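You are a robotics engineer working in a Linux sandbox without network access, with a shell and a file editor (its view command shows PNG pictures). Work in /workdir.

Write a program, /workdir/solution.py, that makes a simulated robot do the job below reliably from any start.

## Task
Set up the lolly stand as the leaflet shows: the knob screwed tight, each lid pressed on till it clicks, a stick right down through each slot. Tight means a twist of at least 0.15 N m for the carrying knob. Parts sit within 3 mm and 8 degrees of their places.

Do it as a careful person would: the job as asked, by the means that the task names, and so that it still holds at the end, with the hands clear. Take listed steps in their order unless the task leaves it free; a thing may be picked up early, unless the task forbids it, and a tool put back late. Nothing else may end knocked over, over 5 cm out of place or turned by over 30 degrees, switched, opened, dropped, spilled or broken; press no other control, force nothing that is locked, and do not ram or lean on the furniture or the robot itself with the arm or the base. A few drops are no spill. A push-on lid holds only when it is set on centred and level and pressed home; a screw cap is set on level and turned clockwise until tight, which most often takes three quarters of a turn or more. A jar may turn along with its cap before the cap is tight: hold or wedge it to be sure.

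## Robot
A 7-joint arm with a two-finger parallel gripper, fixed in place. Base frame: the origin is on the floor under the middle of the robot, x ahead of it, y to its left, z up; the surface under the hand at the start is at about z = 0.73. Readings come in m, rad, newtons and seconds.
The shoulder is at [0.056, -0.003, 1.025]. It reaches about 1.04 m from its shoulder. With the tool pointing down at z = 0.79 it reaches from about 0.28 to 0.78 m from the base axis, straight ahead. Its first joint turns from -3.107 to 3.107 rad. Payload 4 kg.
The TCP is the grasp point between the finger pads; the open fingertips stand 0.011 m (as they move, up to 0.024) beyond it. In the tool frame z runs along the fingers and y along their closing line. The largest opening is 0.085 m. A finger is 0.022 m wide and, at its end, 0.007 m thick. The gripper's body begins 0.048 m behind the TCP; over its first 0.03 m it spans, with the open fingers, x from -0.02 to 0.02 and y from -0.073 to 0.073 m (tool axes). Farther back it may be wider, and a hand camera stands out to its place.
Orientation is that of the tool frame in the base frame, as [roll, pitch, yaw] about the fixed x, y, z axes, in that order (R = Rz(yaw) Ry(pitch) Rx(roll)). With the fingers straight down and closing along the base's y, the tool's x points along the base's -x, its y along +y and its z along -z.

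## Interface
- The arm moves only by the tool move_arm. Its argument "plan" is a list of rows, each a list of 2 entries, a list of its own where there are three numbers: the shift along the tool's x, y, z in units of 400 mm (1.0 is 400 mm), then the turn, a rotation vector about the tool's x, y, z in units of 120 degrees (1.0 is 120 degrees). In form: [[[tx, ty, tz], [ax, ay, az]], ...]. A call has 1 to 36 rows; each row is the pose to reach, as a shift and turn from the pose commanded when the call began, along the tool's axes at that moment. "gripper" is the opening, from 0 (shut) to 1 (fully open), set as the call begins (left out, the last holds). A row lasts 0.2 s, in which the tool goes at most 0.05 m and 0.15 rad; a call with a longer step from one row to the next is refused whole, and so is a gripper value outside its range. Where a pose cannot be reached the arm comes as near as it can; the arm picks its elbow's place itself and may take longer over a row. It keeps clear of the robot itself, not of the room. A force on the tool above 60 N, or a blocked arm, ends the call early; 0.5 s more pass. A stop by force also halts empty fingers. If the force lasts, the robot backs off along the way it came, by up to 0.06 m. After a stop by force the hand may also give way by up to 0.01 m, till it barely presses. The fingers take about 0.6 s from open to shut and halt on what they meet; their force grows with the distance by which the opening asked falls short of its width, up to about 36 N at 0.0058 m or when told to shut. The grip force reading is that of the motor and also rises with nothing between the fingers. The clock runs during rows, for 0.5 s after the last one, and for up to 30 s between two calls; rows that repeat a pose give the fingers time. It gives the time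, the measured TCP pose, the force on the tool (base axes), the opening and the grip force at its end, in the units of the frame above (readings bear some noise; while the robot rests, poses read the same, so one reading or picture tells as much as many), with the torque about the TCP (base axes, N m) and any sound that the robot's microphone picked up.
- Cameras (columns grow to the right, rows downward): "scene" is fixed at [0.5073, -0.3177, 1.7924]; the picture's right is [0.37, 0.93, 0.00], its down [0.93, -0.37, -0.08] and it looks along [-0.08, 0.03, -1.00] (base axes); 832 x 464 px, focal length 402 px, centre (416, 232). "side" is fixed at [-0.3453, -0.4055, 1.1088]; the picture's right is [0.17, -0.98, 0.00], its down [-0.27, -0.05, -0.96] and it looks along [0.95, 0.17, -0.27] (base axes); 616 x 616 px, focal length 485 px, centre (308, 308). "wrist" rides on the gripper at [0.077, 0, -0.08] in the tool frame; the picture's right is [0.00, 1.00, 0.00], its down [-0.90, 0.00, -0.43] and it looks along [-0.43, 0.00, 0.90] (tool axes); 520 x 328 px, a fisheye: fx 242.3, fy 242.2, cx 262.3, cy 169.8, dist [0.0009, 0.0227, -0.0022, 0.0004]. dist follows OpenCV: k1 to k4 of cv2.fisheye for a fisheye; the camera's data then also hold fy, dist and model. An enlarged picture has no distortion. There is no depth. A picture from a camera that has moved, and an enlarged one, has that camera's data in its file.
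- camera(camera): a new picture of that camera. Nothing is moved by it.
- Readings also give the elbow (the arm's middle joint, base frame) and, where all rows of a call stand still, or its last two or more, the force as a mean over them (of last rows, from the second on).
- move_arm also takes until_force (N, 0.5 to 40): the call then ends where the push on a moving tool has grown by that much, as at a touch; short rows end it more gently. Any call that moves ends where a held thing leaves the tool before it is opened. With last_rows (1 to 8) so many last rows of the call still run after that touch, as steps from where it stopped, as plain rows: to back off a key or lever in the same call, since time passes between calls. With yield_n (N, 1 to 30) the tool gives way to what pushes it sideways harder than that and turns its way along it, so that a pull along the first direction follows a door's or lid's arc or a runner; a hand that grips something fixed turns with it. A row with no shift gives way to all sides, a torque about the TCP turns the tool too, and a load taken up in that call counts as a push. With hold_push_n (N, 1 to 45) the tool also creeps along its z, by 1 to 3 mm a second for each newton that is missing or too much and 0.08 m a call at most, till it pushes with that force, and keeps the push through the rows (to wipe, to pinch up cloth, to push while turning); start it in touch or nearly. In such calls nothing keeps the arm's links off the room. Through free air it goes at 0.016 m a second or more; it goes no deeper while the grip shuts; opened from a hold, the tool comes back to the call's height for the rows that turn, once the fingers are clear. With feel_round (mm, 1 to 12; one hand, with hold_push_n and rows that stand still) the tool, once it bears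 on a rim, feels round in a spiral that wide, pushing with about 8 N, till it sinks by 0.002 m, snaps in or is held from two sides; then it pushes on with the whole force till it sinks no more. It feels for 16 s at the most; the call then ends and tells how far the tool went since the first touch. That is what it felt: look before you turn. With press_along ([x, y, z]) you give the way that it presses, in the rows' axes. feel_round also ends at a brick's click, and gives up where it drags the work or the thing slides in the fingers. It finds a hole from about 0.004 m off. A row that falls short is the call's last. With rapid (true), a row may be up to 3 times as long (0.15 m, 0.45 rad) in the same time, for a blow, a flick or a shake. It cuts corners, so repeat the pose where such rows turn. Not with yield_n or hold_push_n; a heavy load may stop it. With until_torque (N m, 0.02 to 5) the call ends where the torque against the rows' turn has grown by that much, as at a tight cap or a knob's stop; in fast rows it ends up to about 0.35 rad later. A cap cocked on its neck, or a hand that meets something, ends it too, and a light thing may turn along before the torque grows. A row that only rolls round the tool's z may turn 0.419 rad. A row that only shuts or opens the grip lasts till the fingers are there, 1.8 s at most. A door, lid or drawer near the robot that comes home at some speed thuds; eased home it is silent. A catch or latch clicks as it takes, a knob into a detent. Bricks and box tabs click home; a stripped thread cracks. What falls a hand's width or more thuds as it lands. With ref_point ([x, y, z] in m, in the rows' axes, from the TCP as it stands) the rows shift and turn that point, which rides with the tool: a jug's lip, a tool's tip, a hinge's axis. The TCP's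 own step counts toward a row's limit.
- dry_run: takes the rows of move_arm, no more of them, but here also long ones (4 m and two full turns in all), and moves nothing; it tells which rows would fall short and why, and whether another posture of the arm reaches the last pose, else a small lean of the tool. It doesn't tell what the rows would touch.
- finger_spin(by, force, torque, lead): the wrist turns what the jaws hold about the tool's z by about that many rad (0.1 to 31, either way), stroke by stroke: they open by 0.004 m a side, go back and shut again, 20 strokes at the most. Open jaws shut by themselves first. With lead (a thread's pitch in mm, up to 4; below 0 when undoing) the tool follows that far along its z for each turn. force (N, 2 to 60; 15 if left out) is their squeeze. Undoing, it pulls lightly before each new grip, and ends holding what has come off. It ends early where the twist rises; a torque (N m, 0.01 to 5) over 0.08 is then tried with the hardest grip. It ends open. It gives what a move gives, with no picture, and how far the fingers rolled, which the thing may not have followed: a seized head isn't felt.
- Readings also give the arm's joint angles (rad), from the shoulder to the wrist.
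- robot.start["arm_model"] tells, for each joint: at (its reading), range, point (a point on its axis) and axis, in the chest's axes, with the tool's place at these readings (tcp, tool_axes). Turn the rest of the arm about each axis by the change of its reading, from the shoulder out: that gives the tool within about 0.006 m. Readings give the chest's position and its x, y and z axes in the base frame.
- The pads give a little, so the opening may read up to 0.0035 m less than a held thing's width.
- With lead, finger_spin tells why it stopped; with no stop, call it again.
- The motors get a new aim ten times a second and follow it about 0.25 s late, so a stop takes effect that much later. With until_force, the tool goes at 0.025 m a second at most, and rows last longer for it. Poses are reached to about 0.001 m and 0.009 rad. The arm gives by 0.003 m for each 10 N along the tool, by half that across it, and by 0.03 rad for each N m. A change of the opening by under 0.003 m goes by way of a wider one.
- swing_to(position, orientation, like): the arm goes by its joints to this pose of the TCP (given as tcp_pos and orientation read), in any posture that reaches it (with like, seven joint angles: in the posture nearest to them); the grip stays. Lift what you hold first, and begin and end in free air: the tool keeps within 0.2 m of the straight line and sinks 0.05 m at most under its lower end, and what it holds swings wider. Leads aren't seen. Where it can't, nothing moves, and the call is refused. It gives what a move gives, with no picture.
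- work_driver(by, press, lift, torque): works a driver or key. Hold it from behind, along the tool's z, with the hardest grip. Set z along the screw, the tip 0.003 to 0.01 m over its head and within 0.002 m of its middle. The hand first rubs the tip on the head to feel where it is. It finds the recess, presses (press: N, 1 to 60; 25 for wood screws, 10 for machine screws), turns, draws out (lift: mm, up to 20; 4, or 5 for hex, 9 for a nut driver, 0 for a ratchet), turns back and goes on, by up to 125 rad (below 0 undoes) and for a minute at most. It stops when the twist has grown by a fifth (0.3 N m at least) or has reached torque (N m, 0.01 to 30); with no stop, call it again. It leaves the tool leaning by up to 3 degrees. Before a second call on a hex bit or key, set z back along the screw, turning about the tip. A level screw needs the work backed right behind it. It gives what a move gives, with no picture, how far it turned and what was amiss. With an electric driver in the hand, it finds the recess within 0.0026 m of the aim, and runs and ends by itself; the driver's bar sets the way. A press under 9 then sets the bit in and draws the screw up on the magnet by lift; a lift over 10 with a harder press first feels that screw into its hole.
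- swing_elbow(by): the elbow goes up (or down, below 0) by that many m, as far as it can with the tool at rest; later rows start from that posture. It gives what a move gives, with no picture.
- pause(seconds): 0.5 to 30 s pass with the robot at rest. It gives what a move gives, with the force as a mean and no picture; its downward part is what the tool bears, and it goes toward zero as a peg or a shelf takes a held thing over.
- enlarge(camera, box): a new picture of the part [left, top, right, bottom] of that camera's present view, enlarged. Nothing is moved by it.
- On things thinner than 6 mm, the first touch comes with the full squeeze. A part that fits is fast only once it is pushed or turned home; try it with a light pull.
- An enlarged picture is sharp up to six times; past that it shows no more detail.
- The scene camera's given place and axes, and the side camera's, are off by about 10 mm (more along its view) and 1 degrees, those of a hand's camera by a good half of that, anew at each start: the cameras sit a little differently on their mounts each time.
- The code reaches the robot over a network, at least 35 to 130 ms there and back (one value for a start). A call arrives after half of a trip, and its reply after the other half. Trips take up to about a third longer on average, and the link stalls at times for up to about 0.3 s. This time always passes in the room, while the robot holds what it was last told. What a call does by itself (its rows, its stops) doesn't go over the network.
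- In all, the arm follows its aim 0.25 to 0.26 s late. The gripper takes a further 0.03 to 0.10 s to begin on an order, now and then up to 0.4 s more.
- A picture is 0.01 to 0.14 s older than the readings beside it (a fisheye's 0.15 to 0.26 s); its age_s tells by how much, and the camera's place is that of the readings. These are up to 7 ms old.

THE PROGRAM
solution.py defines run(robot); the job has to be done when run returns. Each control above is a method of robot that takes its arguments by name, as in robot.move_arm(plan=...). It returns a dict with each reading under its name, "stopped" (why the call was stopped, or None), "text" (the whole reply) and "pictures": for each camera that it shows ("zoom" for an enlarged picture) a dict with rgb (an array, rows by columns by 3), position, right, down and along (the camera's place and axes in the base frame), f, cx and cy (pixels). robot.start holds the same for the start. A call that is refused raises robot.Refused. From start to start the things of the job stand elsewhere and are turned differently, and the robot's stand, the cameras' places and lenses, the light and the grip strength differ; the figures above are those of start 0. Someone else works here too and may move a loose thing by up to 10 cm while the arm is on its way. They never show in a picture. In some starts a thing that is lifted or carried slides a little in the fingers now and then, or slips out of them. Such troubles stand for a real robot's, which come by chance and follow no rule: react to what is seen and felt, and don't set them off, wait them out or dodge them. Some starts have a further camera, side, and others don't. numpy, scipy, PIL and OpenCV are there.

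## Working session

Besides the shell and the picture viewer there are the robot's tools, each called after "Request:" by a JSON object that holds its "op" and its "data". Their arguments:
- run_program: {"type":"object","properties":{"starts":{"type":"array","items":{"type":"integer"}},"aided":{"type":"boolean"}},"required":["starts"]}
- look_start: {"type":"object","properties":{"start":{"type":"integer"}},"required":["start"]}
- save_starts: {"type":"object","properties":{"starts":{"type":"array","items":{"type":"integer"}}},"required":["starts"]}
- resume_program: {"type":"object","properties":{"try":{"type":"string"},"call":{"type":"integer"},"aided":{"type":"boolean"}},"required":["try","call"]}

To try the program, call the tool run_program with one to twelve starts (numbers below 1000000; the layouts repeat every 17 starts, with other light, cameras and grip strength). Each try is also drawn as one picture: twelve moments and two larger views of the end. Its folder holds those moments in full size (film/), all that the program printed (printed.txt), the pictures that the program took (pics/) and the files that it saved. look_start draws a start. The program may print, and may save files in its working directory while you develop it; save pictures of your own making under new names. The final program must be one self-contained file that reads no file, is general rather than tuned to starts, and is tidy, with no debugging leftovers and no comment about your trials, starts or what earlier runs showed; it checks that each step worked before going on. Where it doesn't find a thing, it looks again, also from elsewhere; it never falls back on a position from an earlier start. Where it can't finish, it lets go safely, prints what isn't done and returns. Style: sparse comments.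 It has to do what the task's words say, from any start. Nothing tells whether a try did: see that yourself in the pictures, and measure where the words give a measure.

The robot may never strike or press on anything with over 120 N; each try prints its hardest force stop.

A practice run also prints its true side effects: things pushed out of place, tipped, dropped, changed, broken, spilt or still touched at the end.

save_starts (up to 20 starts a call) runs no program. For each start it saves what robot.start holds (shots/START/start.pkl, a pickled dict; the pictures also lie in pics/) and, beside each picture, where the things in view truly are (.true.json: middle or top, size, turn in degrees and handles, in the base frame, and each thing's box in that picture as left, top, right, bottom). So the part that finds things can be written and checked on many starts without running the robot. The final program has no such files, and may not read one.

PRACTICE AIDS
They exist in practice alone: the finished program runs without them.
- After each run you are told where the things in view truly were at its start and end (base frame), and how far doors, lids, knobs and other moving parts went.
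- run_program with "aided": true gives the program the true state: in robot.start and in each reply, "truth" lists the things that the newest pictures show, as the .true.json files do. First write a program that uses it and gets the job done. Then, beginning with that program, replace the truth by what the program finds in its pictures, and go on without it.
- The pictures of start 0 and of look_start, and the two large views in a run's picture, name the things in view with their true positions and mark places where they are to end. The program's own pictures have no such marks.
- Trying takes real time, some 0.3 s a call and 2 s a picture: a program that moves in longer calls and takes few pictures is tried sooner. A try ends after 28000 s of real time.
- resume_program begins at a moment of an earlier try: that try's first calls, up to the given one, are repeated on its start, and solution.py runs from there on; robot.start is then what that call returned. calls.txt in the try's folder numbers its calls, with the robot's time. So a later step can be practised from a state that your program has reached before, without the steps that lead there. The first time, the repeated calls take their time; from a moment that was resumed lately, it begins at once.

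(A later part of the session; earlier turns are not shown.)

```bash
cd /workdir && ls && wc -l src/*.py && cat src/z_debug.py && cat dev/build.py dev/ed.py dev/show.sh
```

```text
dev
dump.py
dump2.py
mont.py
pics
runs
shots
solution.py
src
start0
  296 src/a_geometry.py
  224 src/b_vision.py
  199 src/c_scene.py
  138 src/d_arm.py
  156 src/e_plan.py
  540 src/f_job.py
   54 src/z_debug.py
 1607 total


import pickle, traceback, time
np.set_printoptions(precision=4, suppress=True, linewidth=220, legacy='1.25')
_D = dict(f=None, t=0, snaps=[], truth=[], n=0)
def log(*a):
    if _D['f'] is None: _D['f'] = open('debug.txt', 'w', buffering=1)
    print('%3d %6.1f' % (_D['n'], _D['t']), *[round(float(x), 4) if isinstance(x, (float, np.floating)) else x for x in a], file=_D['f'])
def trace(arm, n, options):
    r = arm.reply
    skip = ('stopped','text','time','tcp_pos','orientation','ft_force','moment','width','grasp_force','joint angles','elbow','chest position','chest axes','truth','pictures',"joints allow a turn about the tool's z of")
    log('    .', n, options, np.array(r['tcp_pos']), 'd', np.round((r['tcp_pos'] - arm.pose[:3, 3]) * 1e3, 1), 'F', r['ft_force'], 'M', r['moment'][2], 'w', r['width'], 'j', np.round(r['joint angles'], 1), (r['stopped'] or '')[:150], {k: v for k, v in r.items() if k not in skip and not k.startswith('stopped')} or '')
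def change(a, b, about=None):
    R = np.eye(3) if about is None else about[:3, :3]
    return 'shift %s turn %s' % (np.round((b[:3, 3] - a[:3, 3]) @ R * 1e3, 1), np.round(np.degrees(rotvec(b[:3, :3] @ a[:3, :3].T) @ R), 1))
def snap(job, view):
    T = job.scene.things
    _D['snaps'].append(dict(n=_D['n'], error=job.scene.error.copy(), table=job.scene.table, width=view.width, things=[(t.kind, t.pose.copy()) for t in T],
        stand=[T.index(t) for t in job.stand], held=T.index(job.hold.part) if job.hold else None, truth=_D['truth'], walls=job.scene.walls, clutter=job.scene.clutter, leaflet=job.scene.leaflet))
def compare(job, *things):
    names = dict(base='base', holder='holder', knob='knob', mould='lolly mould', lid='lid', stick='stick', rack='rack')
    for t in things:
        c = [x for x in _D['truth'] if names[t.kind] in x['name']]
        m = t.ball()[0]
        if c:
            x = min(c, key=lambda x: norm(m - x['centre']))
            if norm(m - x['centre']) < .03:
                per = dict(base=60, holder=60, lid=180, stick=180).get(t.kind)
                log('   vs truth', t.kind, np.round((m - x['centre']) * 1e3, 1), 'yaw', round(wrap(np.degrees(t.yaw) - x['yaw'], per), 1) if per else '', 'tilt', round(np.degrees(lean(t.pose)), 1), x['tilt'])
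DROPS = {'holder': 1, 'knob': 2, 'mould': 2, 'lid': 3, 'stick': 3}
def test_drop(job, way):
    hold, arm = job.hold, job.arm
    if DROPS.get(hold.part.kind) and hold.handling is HANDLING[hold.part.kind] and norm(hold.part.origin - hold.rest[:3, 3]) < .01:
        DROPS[hold.part.kind] -= 1
        way_ = unit(way[-2][:3, 3] - way[0][:3, 3]); h = np.random.default_rng().uniform(0, .04); log('TEST DROP', hold.part.kind, h)
        arm.move(way[0], frame(origin=way_ * h) @ way[0])
        try: arm.run([frame(origin=way_ * .04 * k) @ arm.pose for k in (1, 2)], gripper=(arm.width + .004) / .085); arm.grip(0)
        except Setback: arm.grip(0)
        job.carry_along()
class _Robot:
    def __init__(s, robot): s.r, s.start, s.Refused = robot, robot.start, robot.Refused
    def __getattr__(s, name):
        def call(**kw):
            r = getattr(s.r, name)(**kw); _D['n'] += 1; _D['t'] = r.get('time', _D['t'])
            if r.get('truth') and r.get('pictures'): _D['truth'] = r['truth']
            return r
        return call
_run = run
def run(robot):
    try: _run(_Robot(robot))
    except Exception:
        log(traceback.format_exc()); print(traceback.format_exc()[-300:])
    finally:
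        pickle.dump(_D['snaps'], open('snaps.pkl', 'wb')); log('cpu', time.process_time())
import glob,sys
final=len(sys.argv)>1
s=''.join(open(f).read() for f in sorted(glob.glob('/workdir/src/[a-y]_*.py')))
if final: s=''.join(l for l in s.splitlines(True) if not l.rstrip().endswith('#D'))
else: s+=open('/workdir/src/z_debug.py').read()
open('/workdir/solution.py','w').write(s); compile(s,'s','exec'); print(len(s.splitlines()),'lines')
A,B,C,D,P,J,Z=['/workdir/src/'+f for f in ('a_geometry.py','b_vision.py','c_scene.py','d_arm.py','e_plan.py','f_job.py','z_debug.py')]
def sub(f,a,b):
    s=open(f).read()
    if s.count(a)!=1: print('FAILED',s.count(a),a[:70]); return
    open(f,'w').write(s.replace(a,b))
#!/bin/bash
# show.sh run from to [t]  : debug lines between call numbers; t keeps traces
awk -v a=$2 -v b=$3 '$1>=a && $1<=b' runs/$1/debug.txt | sed -E "s/\{'mean force[^]]*\](, )?\}?//; s/stopped in row ([0-9]+): (.{0,50}).*/STOP\1 \2/; s/ +/ /g" | ( [ "$4" = t ] && cat || grep -v ' \. ' ) | cut -c1-230
```

```bash
cd /workdir && cat src/a_geometry.py src/d_arm.py src/e_plan.py
```

```text
"""Sets up the lolly stand: ring holder, knob, moulds, lids and sticks, in the leaflet's order."""
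from collections import namedtuple
from contextlib import suppress
from functools import partial
from itertools import islice, product

import cv2
import numpy as np
from numpy.linalg import inv
from scipy.ndimage import map_coordinates, maximum_filter
from scipy.spatial.distance import cdist
from scipy.spatial.transform import Rotation

UP = np.array([0., 0., 1.])


class Unfinished(Exception):
    """A step that could not be done."""


class Setback(Exception):
    """A mishap that another attempt may mend."""


# ---------------------------------------------------------------- frames

def frame(axes=np.eye(3), origin=(0, 0, 0)):
    pose = np.eye(4)
    pose[:3, :3], pose[:3, 3] = axes, origin
    return pose


def turn(vector):
    return Rotation.from_rotvec(vector).as_matrix()


def rotvec(axes):
    return Rotation.from_matrix(axes).as_rotvec()


def twist(six):
    return frame(turn(six[3:6]), six[:3])


def upright(origin, yaw=0.):
    return frame(turn(yaw * UP), origin)


def raised(pose, by):
    return frame(origin=by * UP) @ pose


def apply(pose, points):
    return points @ pose[:3, :3].T + pose[:3, 3]


def norm(vectors):
    return np.linalg.norm(vectors, axis=-1)


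def unit(vectors):
    return vectors / np.maximum(norm(vectors), 1e-12)[..., None]


def level(angle):
    return np.stack([np.cos(angle), np.sin(angle), np.zeros_like(angle)], -1)


def bearing(vector):
    return np.arctan2(vector[..., 1], vector[..., 0])


def wrap(angle, period=2 * np.pi):
    return (angle + period / 2) % period - period / 2


def lean(pose):
    return np.arccos(np.clip(pose[2, 2], -1, 1))


def apart(one, other, shift, angle):
    return norm(one[:3, 3] - other[:3, 3]) > shift or norm(rotvec(one[:3, :3].T @ other[:3, :3])) > angle


def attitude(heading, tilt):
    """Tool axes with the camera's side toward `heading` and the fingers leaning that way by `tilt`."""
    return turn(heading * UP) @ turn([0, -tilt, 0]) @ np.diag([1., -1., -1.])


# ---------------------------------------------------------------- the hand

MOUNT = frame(attitude(np.pi / 2, 0) @ np.diag([1., -1., -1.]), (.0771, 0, -.0804))
MOUNT[:3, :3] = turn([0, -.445, 0]) @ MOUNT[:3, :3]


def fingertip(width):
    """How far the fingertips stand beyond the TCP."""
    return np.sqrt(.0571 ** 2 - (width / 2 - .0042) ** 2) - .0331


def hand_boxes(width):
    """The hand as boxes in the tool frame, each a low and a high corner."""
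    gap, tip = width / 2, fingertip(width)
    finger = np.array([[(-.011, gap, tip - .038), (.011, gap + .007, tip)],
                       [(-.008, gap, tip - .04), (.008, gap + .0145, tip - .006)],
                       [(-.018, gap, tip - .06), (.018, gap + .034, tip - .039)],
                       [(-.018, .01, -.095), (.018, .061 + gap / 3, tip - .06)]])
    body = [[(-.02, -.04, -.075), (.02, .04, -.048)],
            [(-.038, -.04, -.16), (.038, .04, -.075)],
            [(-.058, -.016, -.118), (-.034, .016, -.083)],
            [(.066, -.014, -.113), (.104, .014, -.078)],
            [(.03, -.045, -.162), (.08, .045, -.14)],
            [(-.044, -.044, -.35), (.044, .044, -.16)]]
    return np.concatenate([finger, np.sort(finger * [1, -1, 1], axis=1), body])


def hand_points(width):
    """Points along the edges and over the lower faces of the hand's boxes."""
    points = []
    for low, high in hand_boxes(width):
        pitch = .01 if high[2] > -.1 else .03
        axes = [np.linspace(a, b, int((b - a) / pitch) + 2) for a, b in zip(low, high)]
        grid = np.stack(np.meshgrid(*axes), -1).reshape(-1, 3)
        points.append(grid[(((grid == low) | (grid == high)).sum(1) >= 2) | (grid[:, 2] == high[2])])
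    return np.concatenate(points)


# ---------------------------------------------------------------- the parts

# Radius against height; a part's frame lies in the middle of its foot.
PROFILE = {kind: np.array(nodes).T for kind, nodes in {
    'base': [(0, .078), (.004, .078), (.0041, .0127), (.0565, .0127), (.0566, .009), (.075, .009),
             (.079, .004), (.0935, .004)],
    'holder': [(0, .017), (.022, .017)],
    'knob': [(0, .011), (.015, .011), (.0399, .0076), (.04, .0157), (.0535, .0157), (.058, .011)],
    'mould': [(0, .0138), (.026, .016), (.0528, .0181), (.053, .022), (.0552, .022), (.0554, .0184),
              (.074, .0184), (.075, .0175)],
    'lid': [(0, .022), (.0134, .022), (.0135, .009), (.022, .009)],
    'stick': [(z, .004) for z in np.linspace(0, .114, 9)],
    'rack': [(0, .022), (.035, .024)]}.items()}
RINGS = .062 * level(np.arange(6) * np.pi / 3)
SLOTS = np.array([(0, y, 0) for y in np.arange(-2.5, 3) * .032])
RACK = np.array([.024, .096, .035])
# How a part lies when it has fallen over, with its middle over the origin and its top toward x.
LYING = {'knob': frame(turn([0, 1.454, 0]), (-.029, 0, .0109)),
         'mould': frame(turn([0, 1.42, 0]), (-.037, 0, .0136)),
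         'stick': frame(turn([0, np.pi / 2, 0]) @ turn(np.pi / 2 * UP), (-.057, 0, .001))}

# What an edge shows in: brightness of either sign, or a colour that is stronger inside.
PLAIN, LIGHT, GREEN, PINK, WOOD = range(5)


def circle(radius, z, channel, count=48, centre=0., side=1, bulge=0.):
    """Edge points as rows of place, tangent, outward direction, channel and rounding."""
    out = level((np.arange(count) + .5) * 2 * np.pi / count)
    return np.c_[out * radius + z * UP + centre, np.cross(UP, out), out * side, [(channel, bulge)] * count]


def segment(start, end, out, channel, count):
    share = np.arange(1, count + 1)[:, None] / (count + 1)
    return np.c_[start + (end - start) * share, [[*unit(end - start), *out, channel, 0]] * count]


def polygon(corners, channel, count, side=1):
    corners = np.array(corners)
    return np.vstack([segment(a, b, side * np.cross(unit(b - a), UP), channel, count)
                      for a, b in zip(corners, np.roll(corners, -1, 0))])


def hexagon(across, z, side=1):
    return polygon(level(np.radians(30 + 60 * np.arange(6))) * across / 3 ** .5 + z * UP, PLAIN, 5, side)


def rectangle(x, y, z, channel, count):
    return polygon([(x, y, z), (-x, y, z), (-x, -y, z), (x, -y, z)], channel, count)


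def flanks(r0, z0, r1, z1, eye, channel, count):
    """The two outlines of a cone as the eye sees them."""
    cosine = (r0 + (r1 - r0) / (z1 - z0) * (eye[2] - z0)) / max(norm(eye[:2]), 1e-6)
    if abs(cosine) > .9:
        return np.zeros((0, 11))
    sides = level(bearing(eye) + np.array([1, -1]) * np.arccos(cosine))
    return np.vstack([segment(out * r0 + z0 * UP, out * r1 + z1 * UP, out, channel, count) for out in sides])


def facing_away(edges, eye, margin=0.):
    return edges[(unit(eye - edges[:, :3]) * edges[:, 6:9]).sum(1) < margin]


def edge_model(kind, eye):
    """The edges that a part shows to an eye, both in the part's frame."""
    if kind == 'base':
        edges = [circle(.0766, .004, LIGHT, 96), circle(.0127, .0565, PLAIN, 36),
                 circle(.003, .0935, PLAIN, 12), flanks(.0127, .008, .0127, .0565, eye, PLAIN, 10)]
    elif kind == 'holder':
        rings = np.vstack([circle(radius, .0037, PLAIN, 30, centre, side)
                           for centre in RINGS for radius, side in ((.026, 1), (.019, -1))])
        edges = [facing_away(rings[norm(rings[:, :2]) > .038], eye, .05),
                 facing_away(np.vstack([circle(.017, .022, PLAIN, 24), hexagon(.017, .022, -1)]), eye, .2)]
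    elif kind == 'knob':
        edges = [circle(r, z, PINK, 36) for r, z in ((.011, 0), (.0155, .04), (.0155, .0535), (.011, .058))]
        edges += [flanks(.011, 0, .011, .015, eye, PINK, 6), flanks(.011, .015, .0076, .04, eye, PINK, 8),
                  flanks(.0155, .04, .0155, .0535, eye, PINK, 6)]
    elif kind == 'mould':
        edges = [circle(.0132, .0012, GREEN, bulge=.0009), circle(.0212, .0538, GREEN, bulge=.001),
                 circle(.0175, .0738, GREEN, bulge=.0009), circle(.0169, .074, LIGHT, side=-1, bulge=.0009),
                 flanks(.014, 0, .0183, .053, eye, GREEN, 12), flanks(.0184, .056, .0184, .074, eye, GREEN, 6)]
    elif kind == 'lid':
        edges = [circle(.022, 0, PINK, 64), circle(.022, .0134, PINK, 64),
                 flanks(.022, 0, .022, .0134, eye, PINK, 4)]
    elif kind == 'stick':
        out = unit(np.cross(UP, eye))
        corner = np.sign(out) * (.005, .001, 0)
        edges = [segment(side * corner + .004 * UP, side * corner + .11 * UP, side * out, WOOD, 24) for side in (1, -1)]
        if abs(eye[1]) > abs(eye[0]):
            edges += [segment(np.array([-.002, 0, z]), np.array([.002, 0, z]), side * UP, WOOD, 4)
                      for z, side in ((0, -1), (.114, 1))]
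    else:
        top, foot = rectangle(*RACK, WOOD, 16), rectangle(*RACK[:2], 0, WOOD, 16)
        edges = [facing_away(top, eye), foot[((eye - foot[:, :3]) * foot[:, 6:9]).sum(1) > 0]]
    return np.vstack(edges)


def post_edges(_):
    return np.vstack([hexagon(.016, .075), hexagon(.011, .079)])


def slot_edges(eye):
    foot = rectangle(.009, .0078, .0134, PLAIN, 12)
    slot = np.vstack(np.split(rectangle(.0056, .0015, .018, PLAIN, 12), 4)[::2])
    return np.vstack([rectangle(.009, .0078, .0215, PLAIN, 12), foot[((eye - foot[:, :3]) * foot[:, 6:9]).sum(1) > 0],
                      slot[((eye - slot[:, :3]) * slot[:, 6:9]).sum(1) < .8 * eye[2]]])


class Thing:
    def __init__(self, kind, pose):
        self.kind, self.pose = kind, pose

    @property
    def origin(self):
        return self.pose[:3, 3]

    @property
    def yaw(self):
        return bearing(self.pose[:3, 0])

    @property
    def fallen(self):
        return lean(self.pose) > 1

    def ball(self):
        """Middle and radius of a ball that holds the thing."""
        heights, radii = PROFILE[self.kind]
        radius = .1 if self.kind in ('holder', 'rack') else np.hypot(radii, heights - heights[-1] / 2).max()
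        return apply(self.pose, heights[-1] / 2 * UP), radius

    def contains(self, points):
        local = apply(inv(self.pose), points)
        z, radius = local[..., 2], norm(local[..., :2])
        if self.kind in ('rack', 'stick'):
            half = RACK * [1, 1, .5] if self.kind == 'rack' else np.array([.005, .0015, .057])
            return (abs(local - half[2] * UP) < half - .0003).all(-1)
        inside = radius < np.interp(z, *PROFILE[self.kind], left=0, right=0) - .0003
        if self.kind == 'holder':
            flat = level(wrap(bearing(local), np.pi / 3)) * radius[..., None]
            off = norm(flat - RINGS[0])
            spoke = (abs(flat[..., 1]) < .006) & (radius < .04)
            inside |= (z > 0) & (z < .0036) & (spoke | (off > .019) & (off < .026))
        return inside

    def blocks(self, points, ways, length):
        """Which rays, from points along unit ways, pass through the thing."""
        middle, radius = self.ball()
        nearest = ((middle - points) * ways).sum(1)
        near = (norm(points + ways * nearest[:, None] - middle) < radius) & (nearest > -radius)
        steps = nearest[near, None] + np.linspace(-radius, radius, 64)
        inside = self.contains(points[near, None] + ways[near, None] * steps[..., None])
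        near[near] = (inside & (steps > .001) & (steps < length)).any(1)
        return near

    def discs(self):
        """Level discs that outline the thing, as rows of middle and radius in its own frame."""
        if self.kind == 'rack':
            return np.array([(0, y, RACK[2], .027) for _, y, _ in SLOTS])
        discs = [(0, 0, z, r) for z, r in PROFILE[self.kind].T]
        return np.array(discs + [(x, y, .004, .026) for x, y, _ in RINGS if self.kind == 'holder'])

    def outline(self):
        rim = level(np.arange(12) * np.pi / 6)
        return apply(self.pose, np.vstack([disc[:3] + disc[3] * rim for disc in self.discs()]))

    def columns(self):
        """Upright cylinders that cover the thing, as rows of x, y, top and radius."""
        nodes = self.discs()
        return np.c_[apply(self.pose, nodes[:, :3]) + np.outer(nodes[:, 3] * np.sin(lean(self.pose)), UP), nodes[:, 3]]


# ---------------------------------------------------------------- the arm

UPPER_ARM, FOREARM, WRIST_TO_TCP, REACH = .4208, .3143, .3096, .712


class Arm:
    """Moves the tool through poses in the base frame and keeps track of where it is."""

    def __init__(self, robot):
        self.robot, self.reply = robot, robot.start
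        self.shoulder = np.add(robot.start['chest position'], [*robot.start['arm_model']['point'][0][:2], 0])
        self.lens = robot.start['pictures']['wrist']
        self.pose = self.measured()

    @property
    def width(self):
        return self.reply['width']

    def measured(self):
        return frame(Rotation.from_euler('xyz', self.reply['orientation']).as_matrix(), self.reply['tcp_pos'])

    def wrist(self, pose):
        """The wrist's centre, seen from the shoulder."""
        return pose[:3, 3] - WRIST_TO_TCP * pose[:3, 2] - self.shoulder

    def elbow(self, pose):
        """The elbow at its highest, seen from the shoulder."""
        way, length = unit(self.wrist(pose)), norm(self.wrist(pose))
        along = (UPPER_ARM ** 2 - FOREARM ** 2 + length ** 2) / (2 * length)
        return way * along + unit(UP - way * way[2]) * np.sqrt(max(UPPER_ARM ** 2 - along ** 2, 0))

    def winding(self, pose, near=0.):
        """How far the hand is wound from facing away from the shoulder."""
        return near + wrap(bearing(pose[:3, 1]) + np.pi / 2 - bearing(self.wrist(pose)) - near)

    def strain(self, pose):
        """A cost for coming near the arm's limits; infinite beyond them."""
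        wrist, winding = self.wrist(pose), abs(self.winding(pose))
        bend = np.arccos(np.clip(unit(wrist - self.elbow(pose)) @ pose[:3, 2], -1, 1))
        if not .26 < norm(wrist) < REACH or norm(wrist[:2]) < .15 or bend > 1.95 or winding > 2.6:
            return np.inf
        return .05 * winding ** 2 + 10 * max(norm(wrist) - .68, 0) + max(.3 - bend, 0)

    def within_reach(self, pose):
        wrist = self.wrist(pose)
        excess = norm(wrist[:2]) - np.sqrt(REACH ** 2 - wrist[2] ** 2)
        return frame(origin=-max(excess, 0) * level(bearing(wrist))) @ pose

    def path(self, goals, step=.04):
        """Poses from here through the goals, in steps that a row can take."""
        joints = self.reply['joint angles']
        poses, wound = [self.pose], self.winding(self.pose, joints[6] + joints[4] * np.cos(joints[5]))
        for goal in goals:
            start, ends = poses[-1], (poses[-1], goal)
            first, last = (bearing(self.wrist(end)) + by for end, by in zip(ends, (wound, self.winding(goal))))
            leaning = [turn(-by * UP) @ end[:3, :3] for end, by in zip(ends, (first, last))]
            tip, shift = rotvec(leaning[0].T @ leaning[1]), goal[:3, 3] - start[:3, 3]
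            least = int(max(norm(shift) / step, np.hypot(last - first, norm(tip)) / .13)) + 1
            for count in range(least, 4 * least + 9):
                leg = [self.within_reach(frame(turn((first + (last - first) * share) * UP) @ leaning[0] @ turn(tip * share),
                                               start[:3, 3] + shift * share)) for share in np.arange(1, count + 1) / count]
                if norm(np.diff([pose[:3, 3] for pose in [start, *leg]], axis=0)).max() < .048:
                    break
            if count > 1 or norm(shift) > .0001 or norm(tip) + abs(last - first) > .001:
                poses += leg + leg[-1:]
            wound = self.winding(goal)
        return poses[1:]

    def run(self, poses, **options):
        """Follows the poses, a row each. Returns whether a touch that was asked for ended the move."""
        for first in range(0, len(poses), 36):
            steps = [inv(self.pose) @ pose for pose in poses[first:first + 36]]
            plan = [[(step[:3, 3] / .4).tolist(), (rotvec(step[:3, :3]) / np.radians(120)).tolist()] for step in steps]
            self.reply = self.robot.move_arm(plan=plan, **options)
            self.pose = self.pose @ steps[-1]
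            trace(self, len(steps), options)  #D
            stopped = self.reply['stopped']
            if stopped or norm(self.pose[:3, 3] - self.reply['tcp_pos']) > .012 and 'hold_push_n' not in options:
                self.pose = self.measured()
                if not stopped or 'asked' not in stopped:
                    raise Setback(stopped or 'the arm fell short')
                return True
        return False

    def move(self, *goals, step=.04, **options):
        poses = self.path(goals, step) or [self.pose]
        return self.run(poses + poses[-1:], **options)

    def feel(self, goal, force, step=.004):
        """Goes slowly toward the goal till it meets that force. Returns whether it did."""
        return self.run(self.path([goal], step) or [self.pose], until_force=force)

    def settle(self, goal):
        """Corrects what the arm has missed the goal by."""
        for _ in range(3):
            self.pose = self.measured()
            if not apart(self.pose, goal, .0005, .008):
                break
            self.move(goal)

    def grip(self, opening):
        self.run([self.pose] * 4, gripper=opening / .085)

    def raise_elbow(self):
        drift = np.array(self.reply['elbow']) - self.shoulder - self.elbow(self.pose)
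        if norm(drift) > .1:
            self.reply = self.robot.swing_elbow(by=float(abs(drift[2]) + .02))
            trace(self, 'elbow', drift)  #D

    def face_forward(self):
        """Swings the shoulder round if the arm reaches backward over it, where its first joint soon runs out."""
        joints, ahead = self.reply['joint angles'], bearing(self.wrist(self.pose))
        if abs(joints[0] - ahead) > 1.6:
            like = [float(ahead), .3, 0, joints[3], 0, 1.3, float(self.winding(self.pose, joints[6]))]
            with suppress(self.robot.Refused):
                self.reply = self.robot.swing_to(position=self.reply['tcp_pos'], orientation=self.reply['orientation'], like=like)
                self.pose = self.measured()
            trace(self, 'swing', like)  #D

    def look(self, error, *balls):
        """A view from the hand: enlarged round the balls if there are any."""
        if balls:
            middles, radii = map(np.array, zip(*balls))
            local, lens = apply(inv(self.pose @ MOUNT @ twist(error)), middles), self.lens
            pixels = unit(local[:, :2]) * np.arctan2(norm(local[:, :2]), local[:, 2])[:, None] * lens['f']
            spans = (np.arctan(radii / norm(local)) * lens['f'])[:, None] + 12
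            low, high = (pixels - spans).min(0), (pixels + spans).max(0)
            size = np.array(lens['rgb'].shape[1::-1])
            half = int(np.clip((high - low).max() / 2, 44, size.min() / 2 - 2))
            u, v = np.clip((low + high) / 2 + (lens['cx'], lens['cy']), half + 1, size - half - 1).astype(int).tolist()
            picture = self.robot.enlarge(camera='wrist', box=[u - half, v - half, u + half, v + half])['pictures']['zoom']
        else:
            picture = self.robot.camera(camera='wrist')['pictures']['wrist']
        view = View(picture, error, self.width)
        self.pose = view.tool
        return view


# ---------------------------------------------------------------- planning

# width: between the pads; low: the pads' lowest corner over the part's foot; opening: to come and go with;
# turns: in how many turns it fits its seat; entry: how far over its seat it can first touch;
# headings (as indices) and tilts: how the hand may hold it.
Handling = namedtuple('Handling', 'width low opening turns entry headings tilts')
HEADINGS = np.arange(48) * np.pi / 24
TILTS = (0, .12, .25, .38, .5, .62, .75, -.15, -.3, -.45)
STEEP = tuple(side * tilt for side in (1, -1) for tilt in np.arange(.37, 1.95, .15))
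FROM_ABOVE = (44, 46, 0, 2, 4, 20, 22, 24, 26, 28)
HANDLING = {'holder': Handling(.034, .0065, .048, 6, .0225, range(48), TILTS),
            'knob': Handling(.0315, .038, .046, 48, .007, range(48), (0,)),
            'mould': Handling(.0368, .0575, .05, 48, .052, range(48), TILTS),
            'lid': Handling(.044, .002, .054, 2, .0105, range(48), TILTS),
            'stick': Handling(.002, .096, .016, 2, .083, (0, 24), TILTS)}
RIGHTING = {'knob': Handling(.0315, .034, .046, 24, .01, FROM_ABOVE, STEEP),
            'mould': Handling(.0368, .0585, .054, 24, .01, FROM_ABOVE, STEEP),
            'stick': Handling(.01, .094, .024, 2, .083, (12, 36), STEEP)}


class Seat:
    """A place for a part, fixed to the thing that carries it."""

    def __init__(self, host, offset):
        self.host, self.offset = host, offset

    @property
    def pose(self):
        return self.host.pose @ self.offset


class Hold:
    """A part in the fingers: how it was gripped, how it sits there now, and where it can be put down."""

    def __init__(self, part, tool):
        self.part, self.handling, self.rest = part, handling_of(part), part.pose
        self.gripped = self.in_hand = inv(tool) @ part.pose
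        self.gripped[1, 3] = 0
        self.parking = False

    def tool(self, pose):
        """Where the tool is when the part has that pose."""
        return pose @ inv(self.in_hand)


def handling_of(part):
    return (RIGHTING if part.fallen else HANDLING)[part.kind]


def grip_on(handling, heading, tilt):
    """The tool's pose in the frame of a part that it holds."""
    axes = attitude(HEADINGS[heading], tilt)
    # A flat stick is pinched with the pads' lowest edge on the table.
    bite = (.0025 - .011 * abs(np.cos(tilt))) / abs(np.sin(tilt)) if handling is RIGHTING['stick'] else .008
    contact = (handling.low + bite * abs(np.cos(tilt)) + .011 * abs(np.sin(tilt))) * UP
    return frame(axes, contact - axes[:, 2] * (fingertip(handling.width) - bite))


class Planner:
    """Chooses grips and ways that the arm reaches and that keep the hand off everything else."""

    def __init__(self, arm, scene):
        self.arm, self.scene = arm, scene

    def costs(self, poses, opening, rise, part):
        """How awkward it is to come down to each of these poses."""
        hand, columns = hand_points(opening), self.scene.columns(part)
        costs = np.array([max(self.arm.strain(pose), self.arm.strain(raised(pose, rise))) for pose in poses])
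        for k in np.flatnonzero(np.isfinite(costs)):
            points = apply(poses[k], hand)
            near = columns[columns[:, 2] > points[:, 2].min() - .02]
            low = points[points[:, 2] < near[:, 2].max(initial=0) + .02]
            near = near[norm(near[:, :2] - poses[k][:2, 3]) < norm(low[:, :2] - poses[k][:2, 3]).max(initial=0) + .1]
            gaps = np.maximum(cdist(low[:, :2], near[:, :2]) - near[:, 3], low[:, 2:] - near[:, 2])
            heights = points[:, 2] - self.scene.table
            gaps = np.array([gaps.min(initial=.02), self.scene.wall_gap(points) / 2, heights[hand[:, 2] < -.035].min() / 3])
            tilt = np.pi - lean(poses[k])
            costs[k] += ((.004 / gaps) ** 2).sum() + max(tilt, 3 * tilt - 1.5) + 300 * max(.002 - heights.min(), 0)
            if gaps.min() < .001 or heights.min() < -.002:
                costs[k] = np.inf
        return costs

    def table(self, part, pose, headings, rise):
        """The cost of each tilt and heading of the hand on a part at this pose."""
        handling = handling_of(part)
        poses = [pose @ grip_on(handling, heading, tilt) for tilt in handling.tilts for heading in headings]
        table = np.full((len(handling.tilts), len(HEADINGS)), np.inf)
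        table[:, list(headings)] = self.costs(poses, handling.opening, rise, part).reshape(len(table), -1)
        return table

    def taking(self, part):
        return self.table(part, part.pose, handling_of(part).headings, .04)

    def hardest(self, parts):
        """The part that leaves the least choice of grips; it is best taken while most seats are free."""
        choice = np.array([np.exp(-self.taking(part)).sum() for part in parts])
        return parts[np.argmin(np.where(choice > .3, choice, 1e3 - choice))]

    def grip(self, part, seats):
        """The grip that serves best both to take the part and to set it into one of the seats, if any does."""
        handling = handling_of(part)
        rolls = range(0, len(HEADINGS), len(HEADINGS) // handling.turns)
        headings = sorted({(heading + roll) % len(HEADINGS) for heading in handling.headings for roll in rolls})
        setting = np.min([self.table(part, seat.pose, headings, handling.entry + .04) for seat in seats], 0)
        total = self.taking(part) + np.min([np.roll(setting, roll, 1) for roll in rolls], 0)
        tilt, heading = np.unravel_index(total.argmin(), total.shape)
        log('grip', part.kind, part.origin, 'tilt', handling.tilts[tilt], 'heading', wrap(part.yaw + HEADINGS[heading]), 'cost', total.min())  #D
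        return grip_on(handling, heading, handling.tilts[tilt]) if np.isfinite(total.min()) else None

    def seat(self, hold, seats):
        """The seat, and the turn in it, that the held part is best set into."""
        handling = hold.handling
        turns = [upright((0, 0, 0), yaw) for yaw in np.arange(handling.turns) * 2 * np.pi / handling.turns]
        costs = np.array([self.costs([hold.tool(seat.pose @ by) for by in turns], handling.opening,
                                     handling.entry + .03, hold.part) for seat in seats])
        log('seat costs', costs.min(1))  #D
        if np.isinf(costs.min()):
            return None, None
        which, by = np.unravel_index(costs.argmin(), costs.shape)
        return seats[which], turns[by]

    def inland(self, pose):
        """The pose, moved off the walls so far that the hand can turn."""
        for wall in self.scene.walls:
            ends = apply(inv(wall) @ pose, np.array([(0, 0, 0), (0, 0, -WRIST_TO_TCP)]))[:, 0]
            pose = frame(origin=-wall[:3, 0] * max((ends + (.14, .08)).max(), 0)) @ pose
        return pose

    def way(self, goal, opening, held=None):
        """Goals that lead up, across at a height that clears everything, and down to the goal."""
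        start, scene = self.arm.pose, self.scene
        points, columns = hand_points(opening), scene.columns(held)
        if held:
            points = np.vstack([points, apply(inv(start), held.outline())])
        height = max(start[2, 3], goal[2, 3])
        if apart(start, frame(goal[:3, :3], [*goal[:2, 3], start[2, 3]]), .04, .5):
            height = max(height, *(pose[2, 3] + scene.table + .09 - apply(pose, points)[:, 2].min() for pose in (start, goal)))
        least_gap = min(.04, *(scene.wall_gap(apply(pose, points)) - .003 for pose in (start, goal)))
        detour = False
        for _ in range(5):
            ends = [raised(pose, height - pose[2, 3]) for pose in (start, goal)]
            way = [ends[0], *(map(self.inland, ends) if detour else []), ends[1]]
            swept = np.array([apply(pose, points) for pose in self.arm.path(way, .015) or [start]])
            if not detour and scene.wall_gap(swept) < least_gap:
                detour = True
                continue
            swept = swept[len(self.arm.path(way[:1], .015)):].reshape(-1, 3)
            swept = swept[swept[:, 2] < columns[:, 2].max(initial=0) + .018]
            near = cdist(swept[:, :2], columns[:, :2]) < columns[:, 3] + .012
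            lift = np.max((columns[:, 2] + .018 - swept[:, 2:])[near], initial=0)
            if lift < .002:
                break
            height += lift
        return [*way, goal]
```

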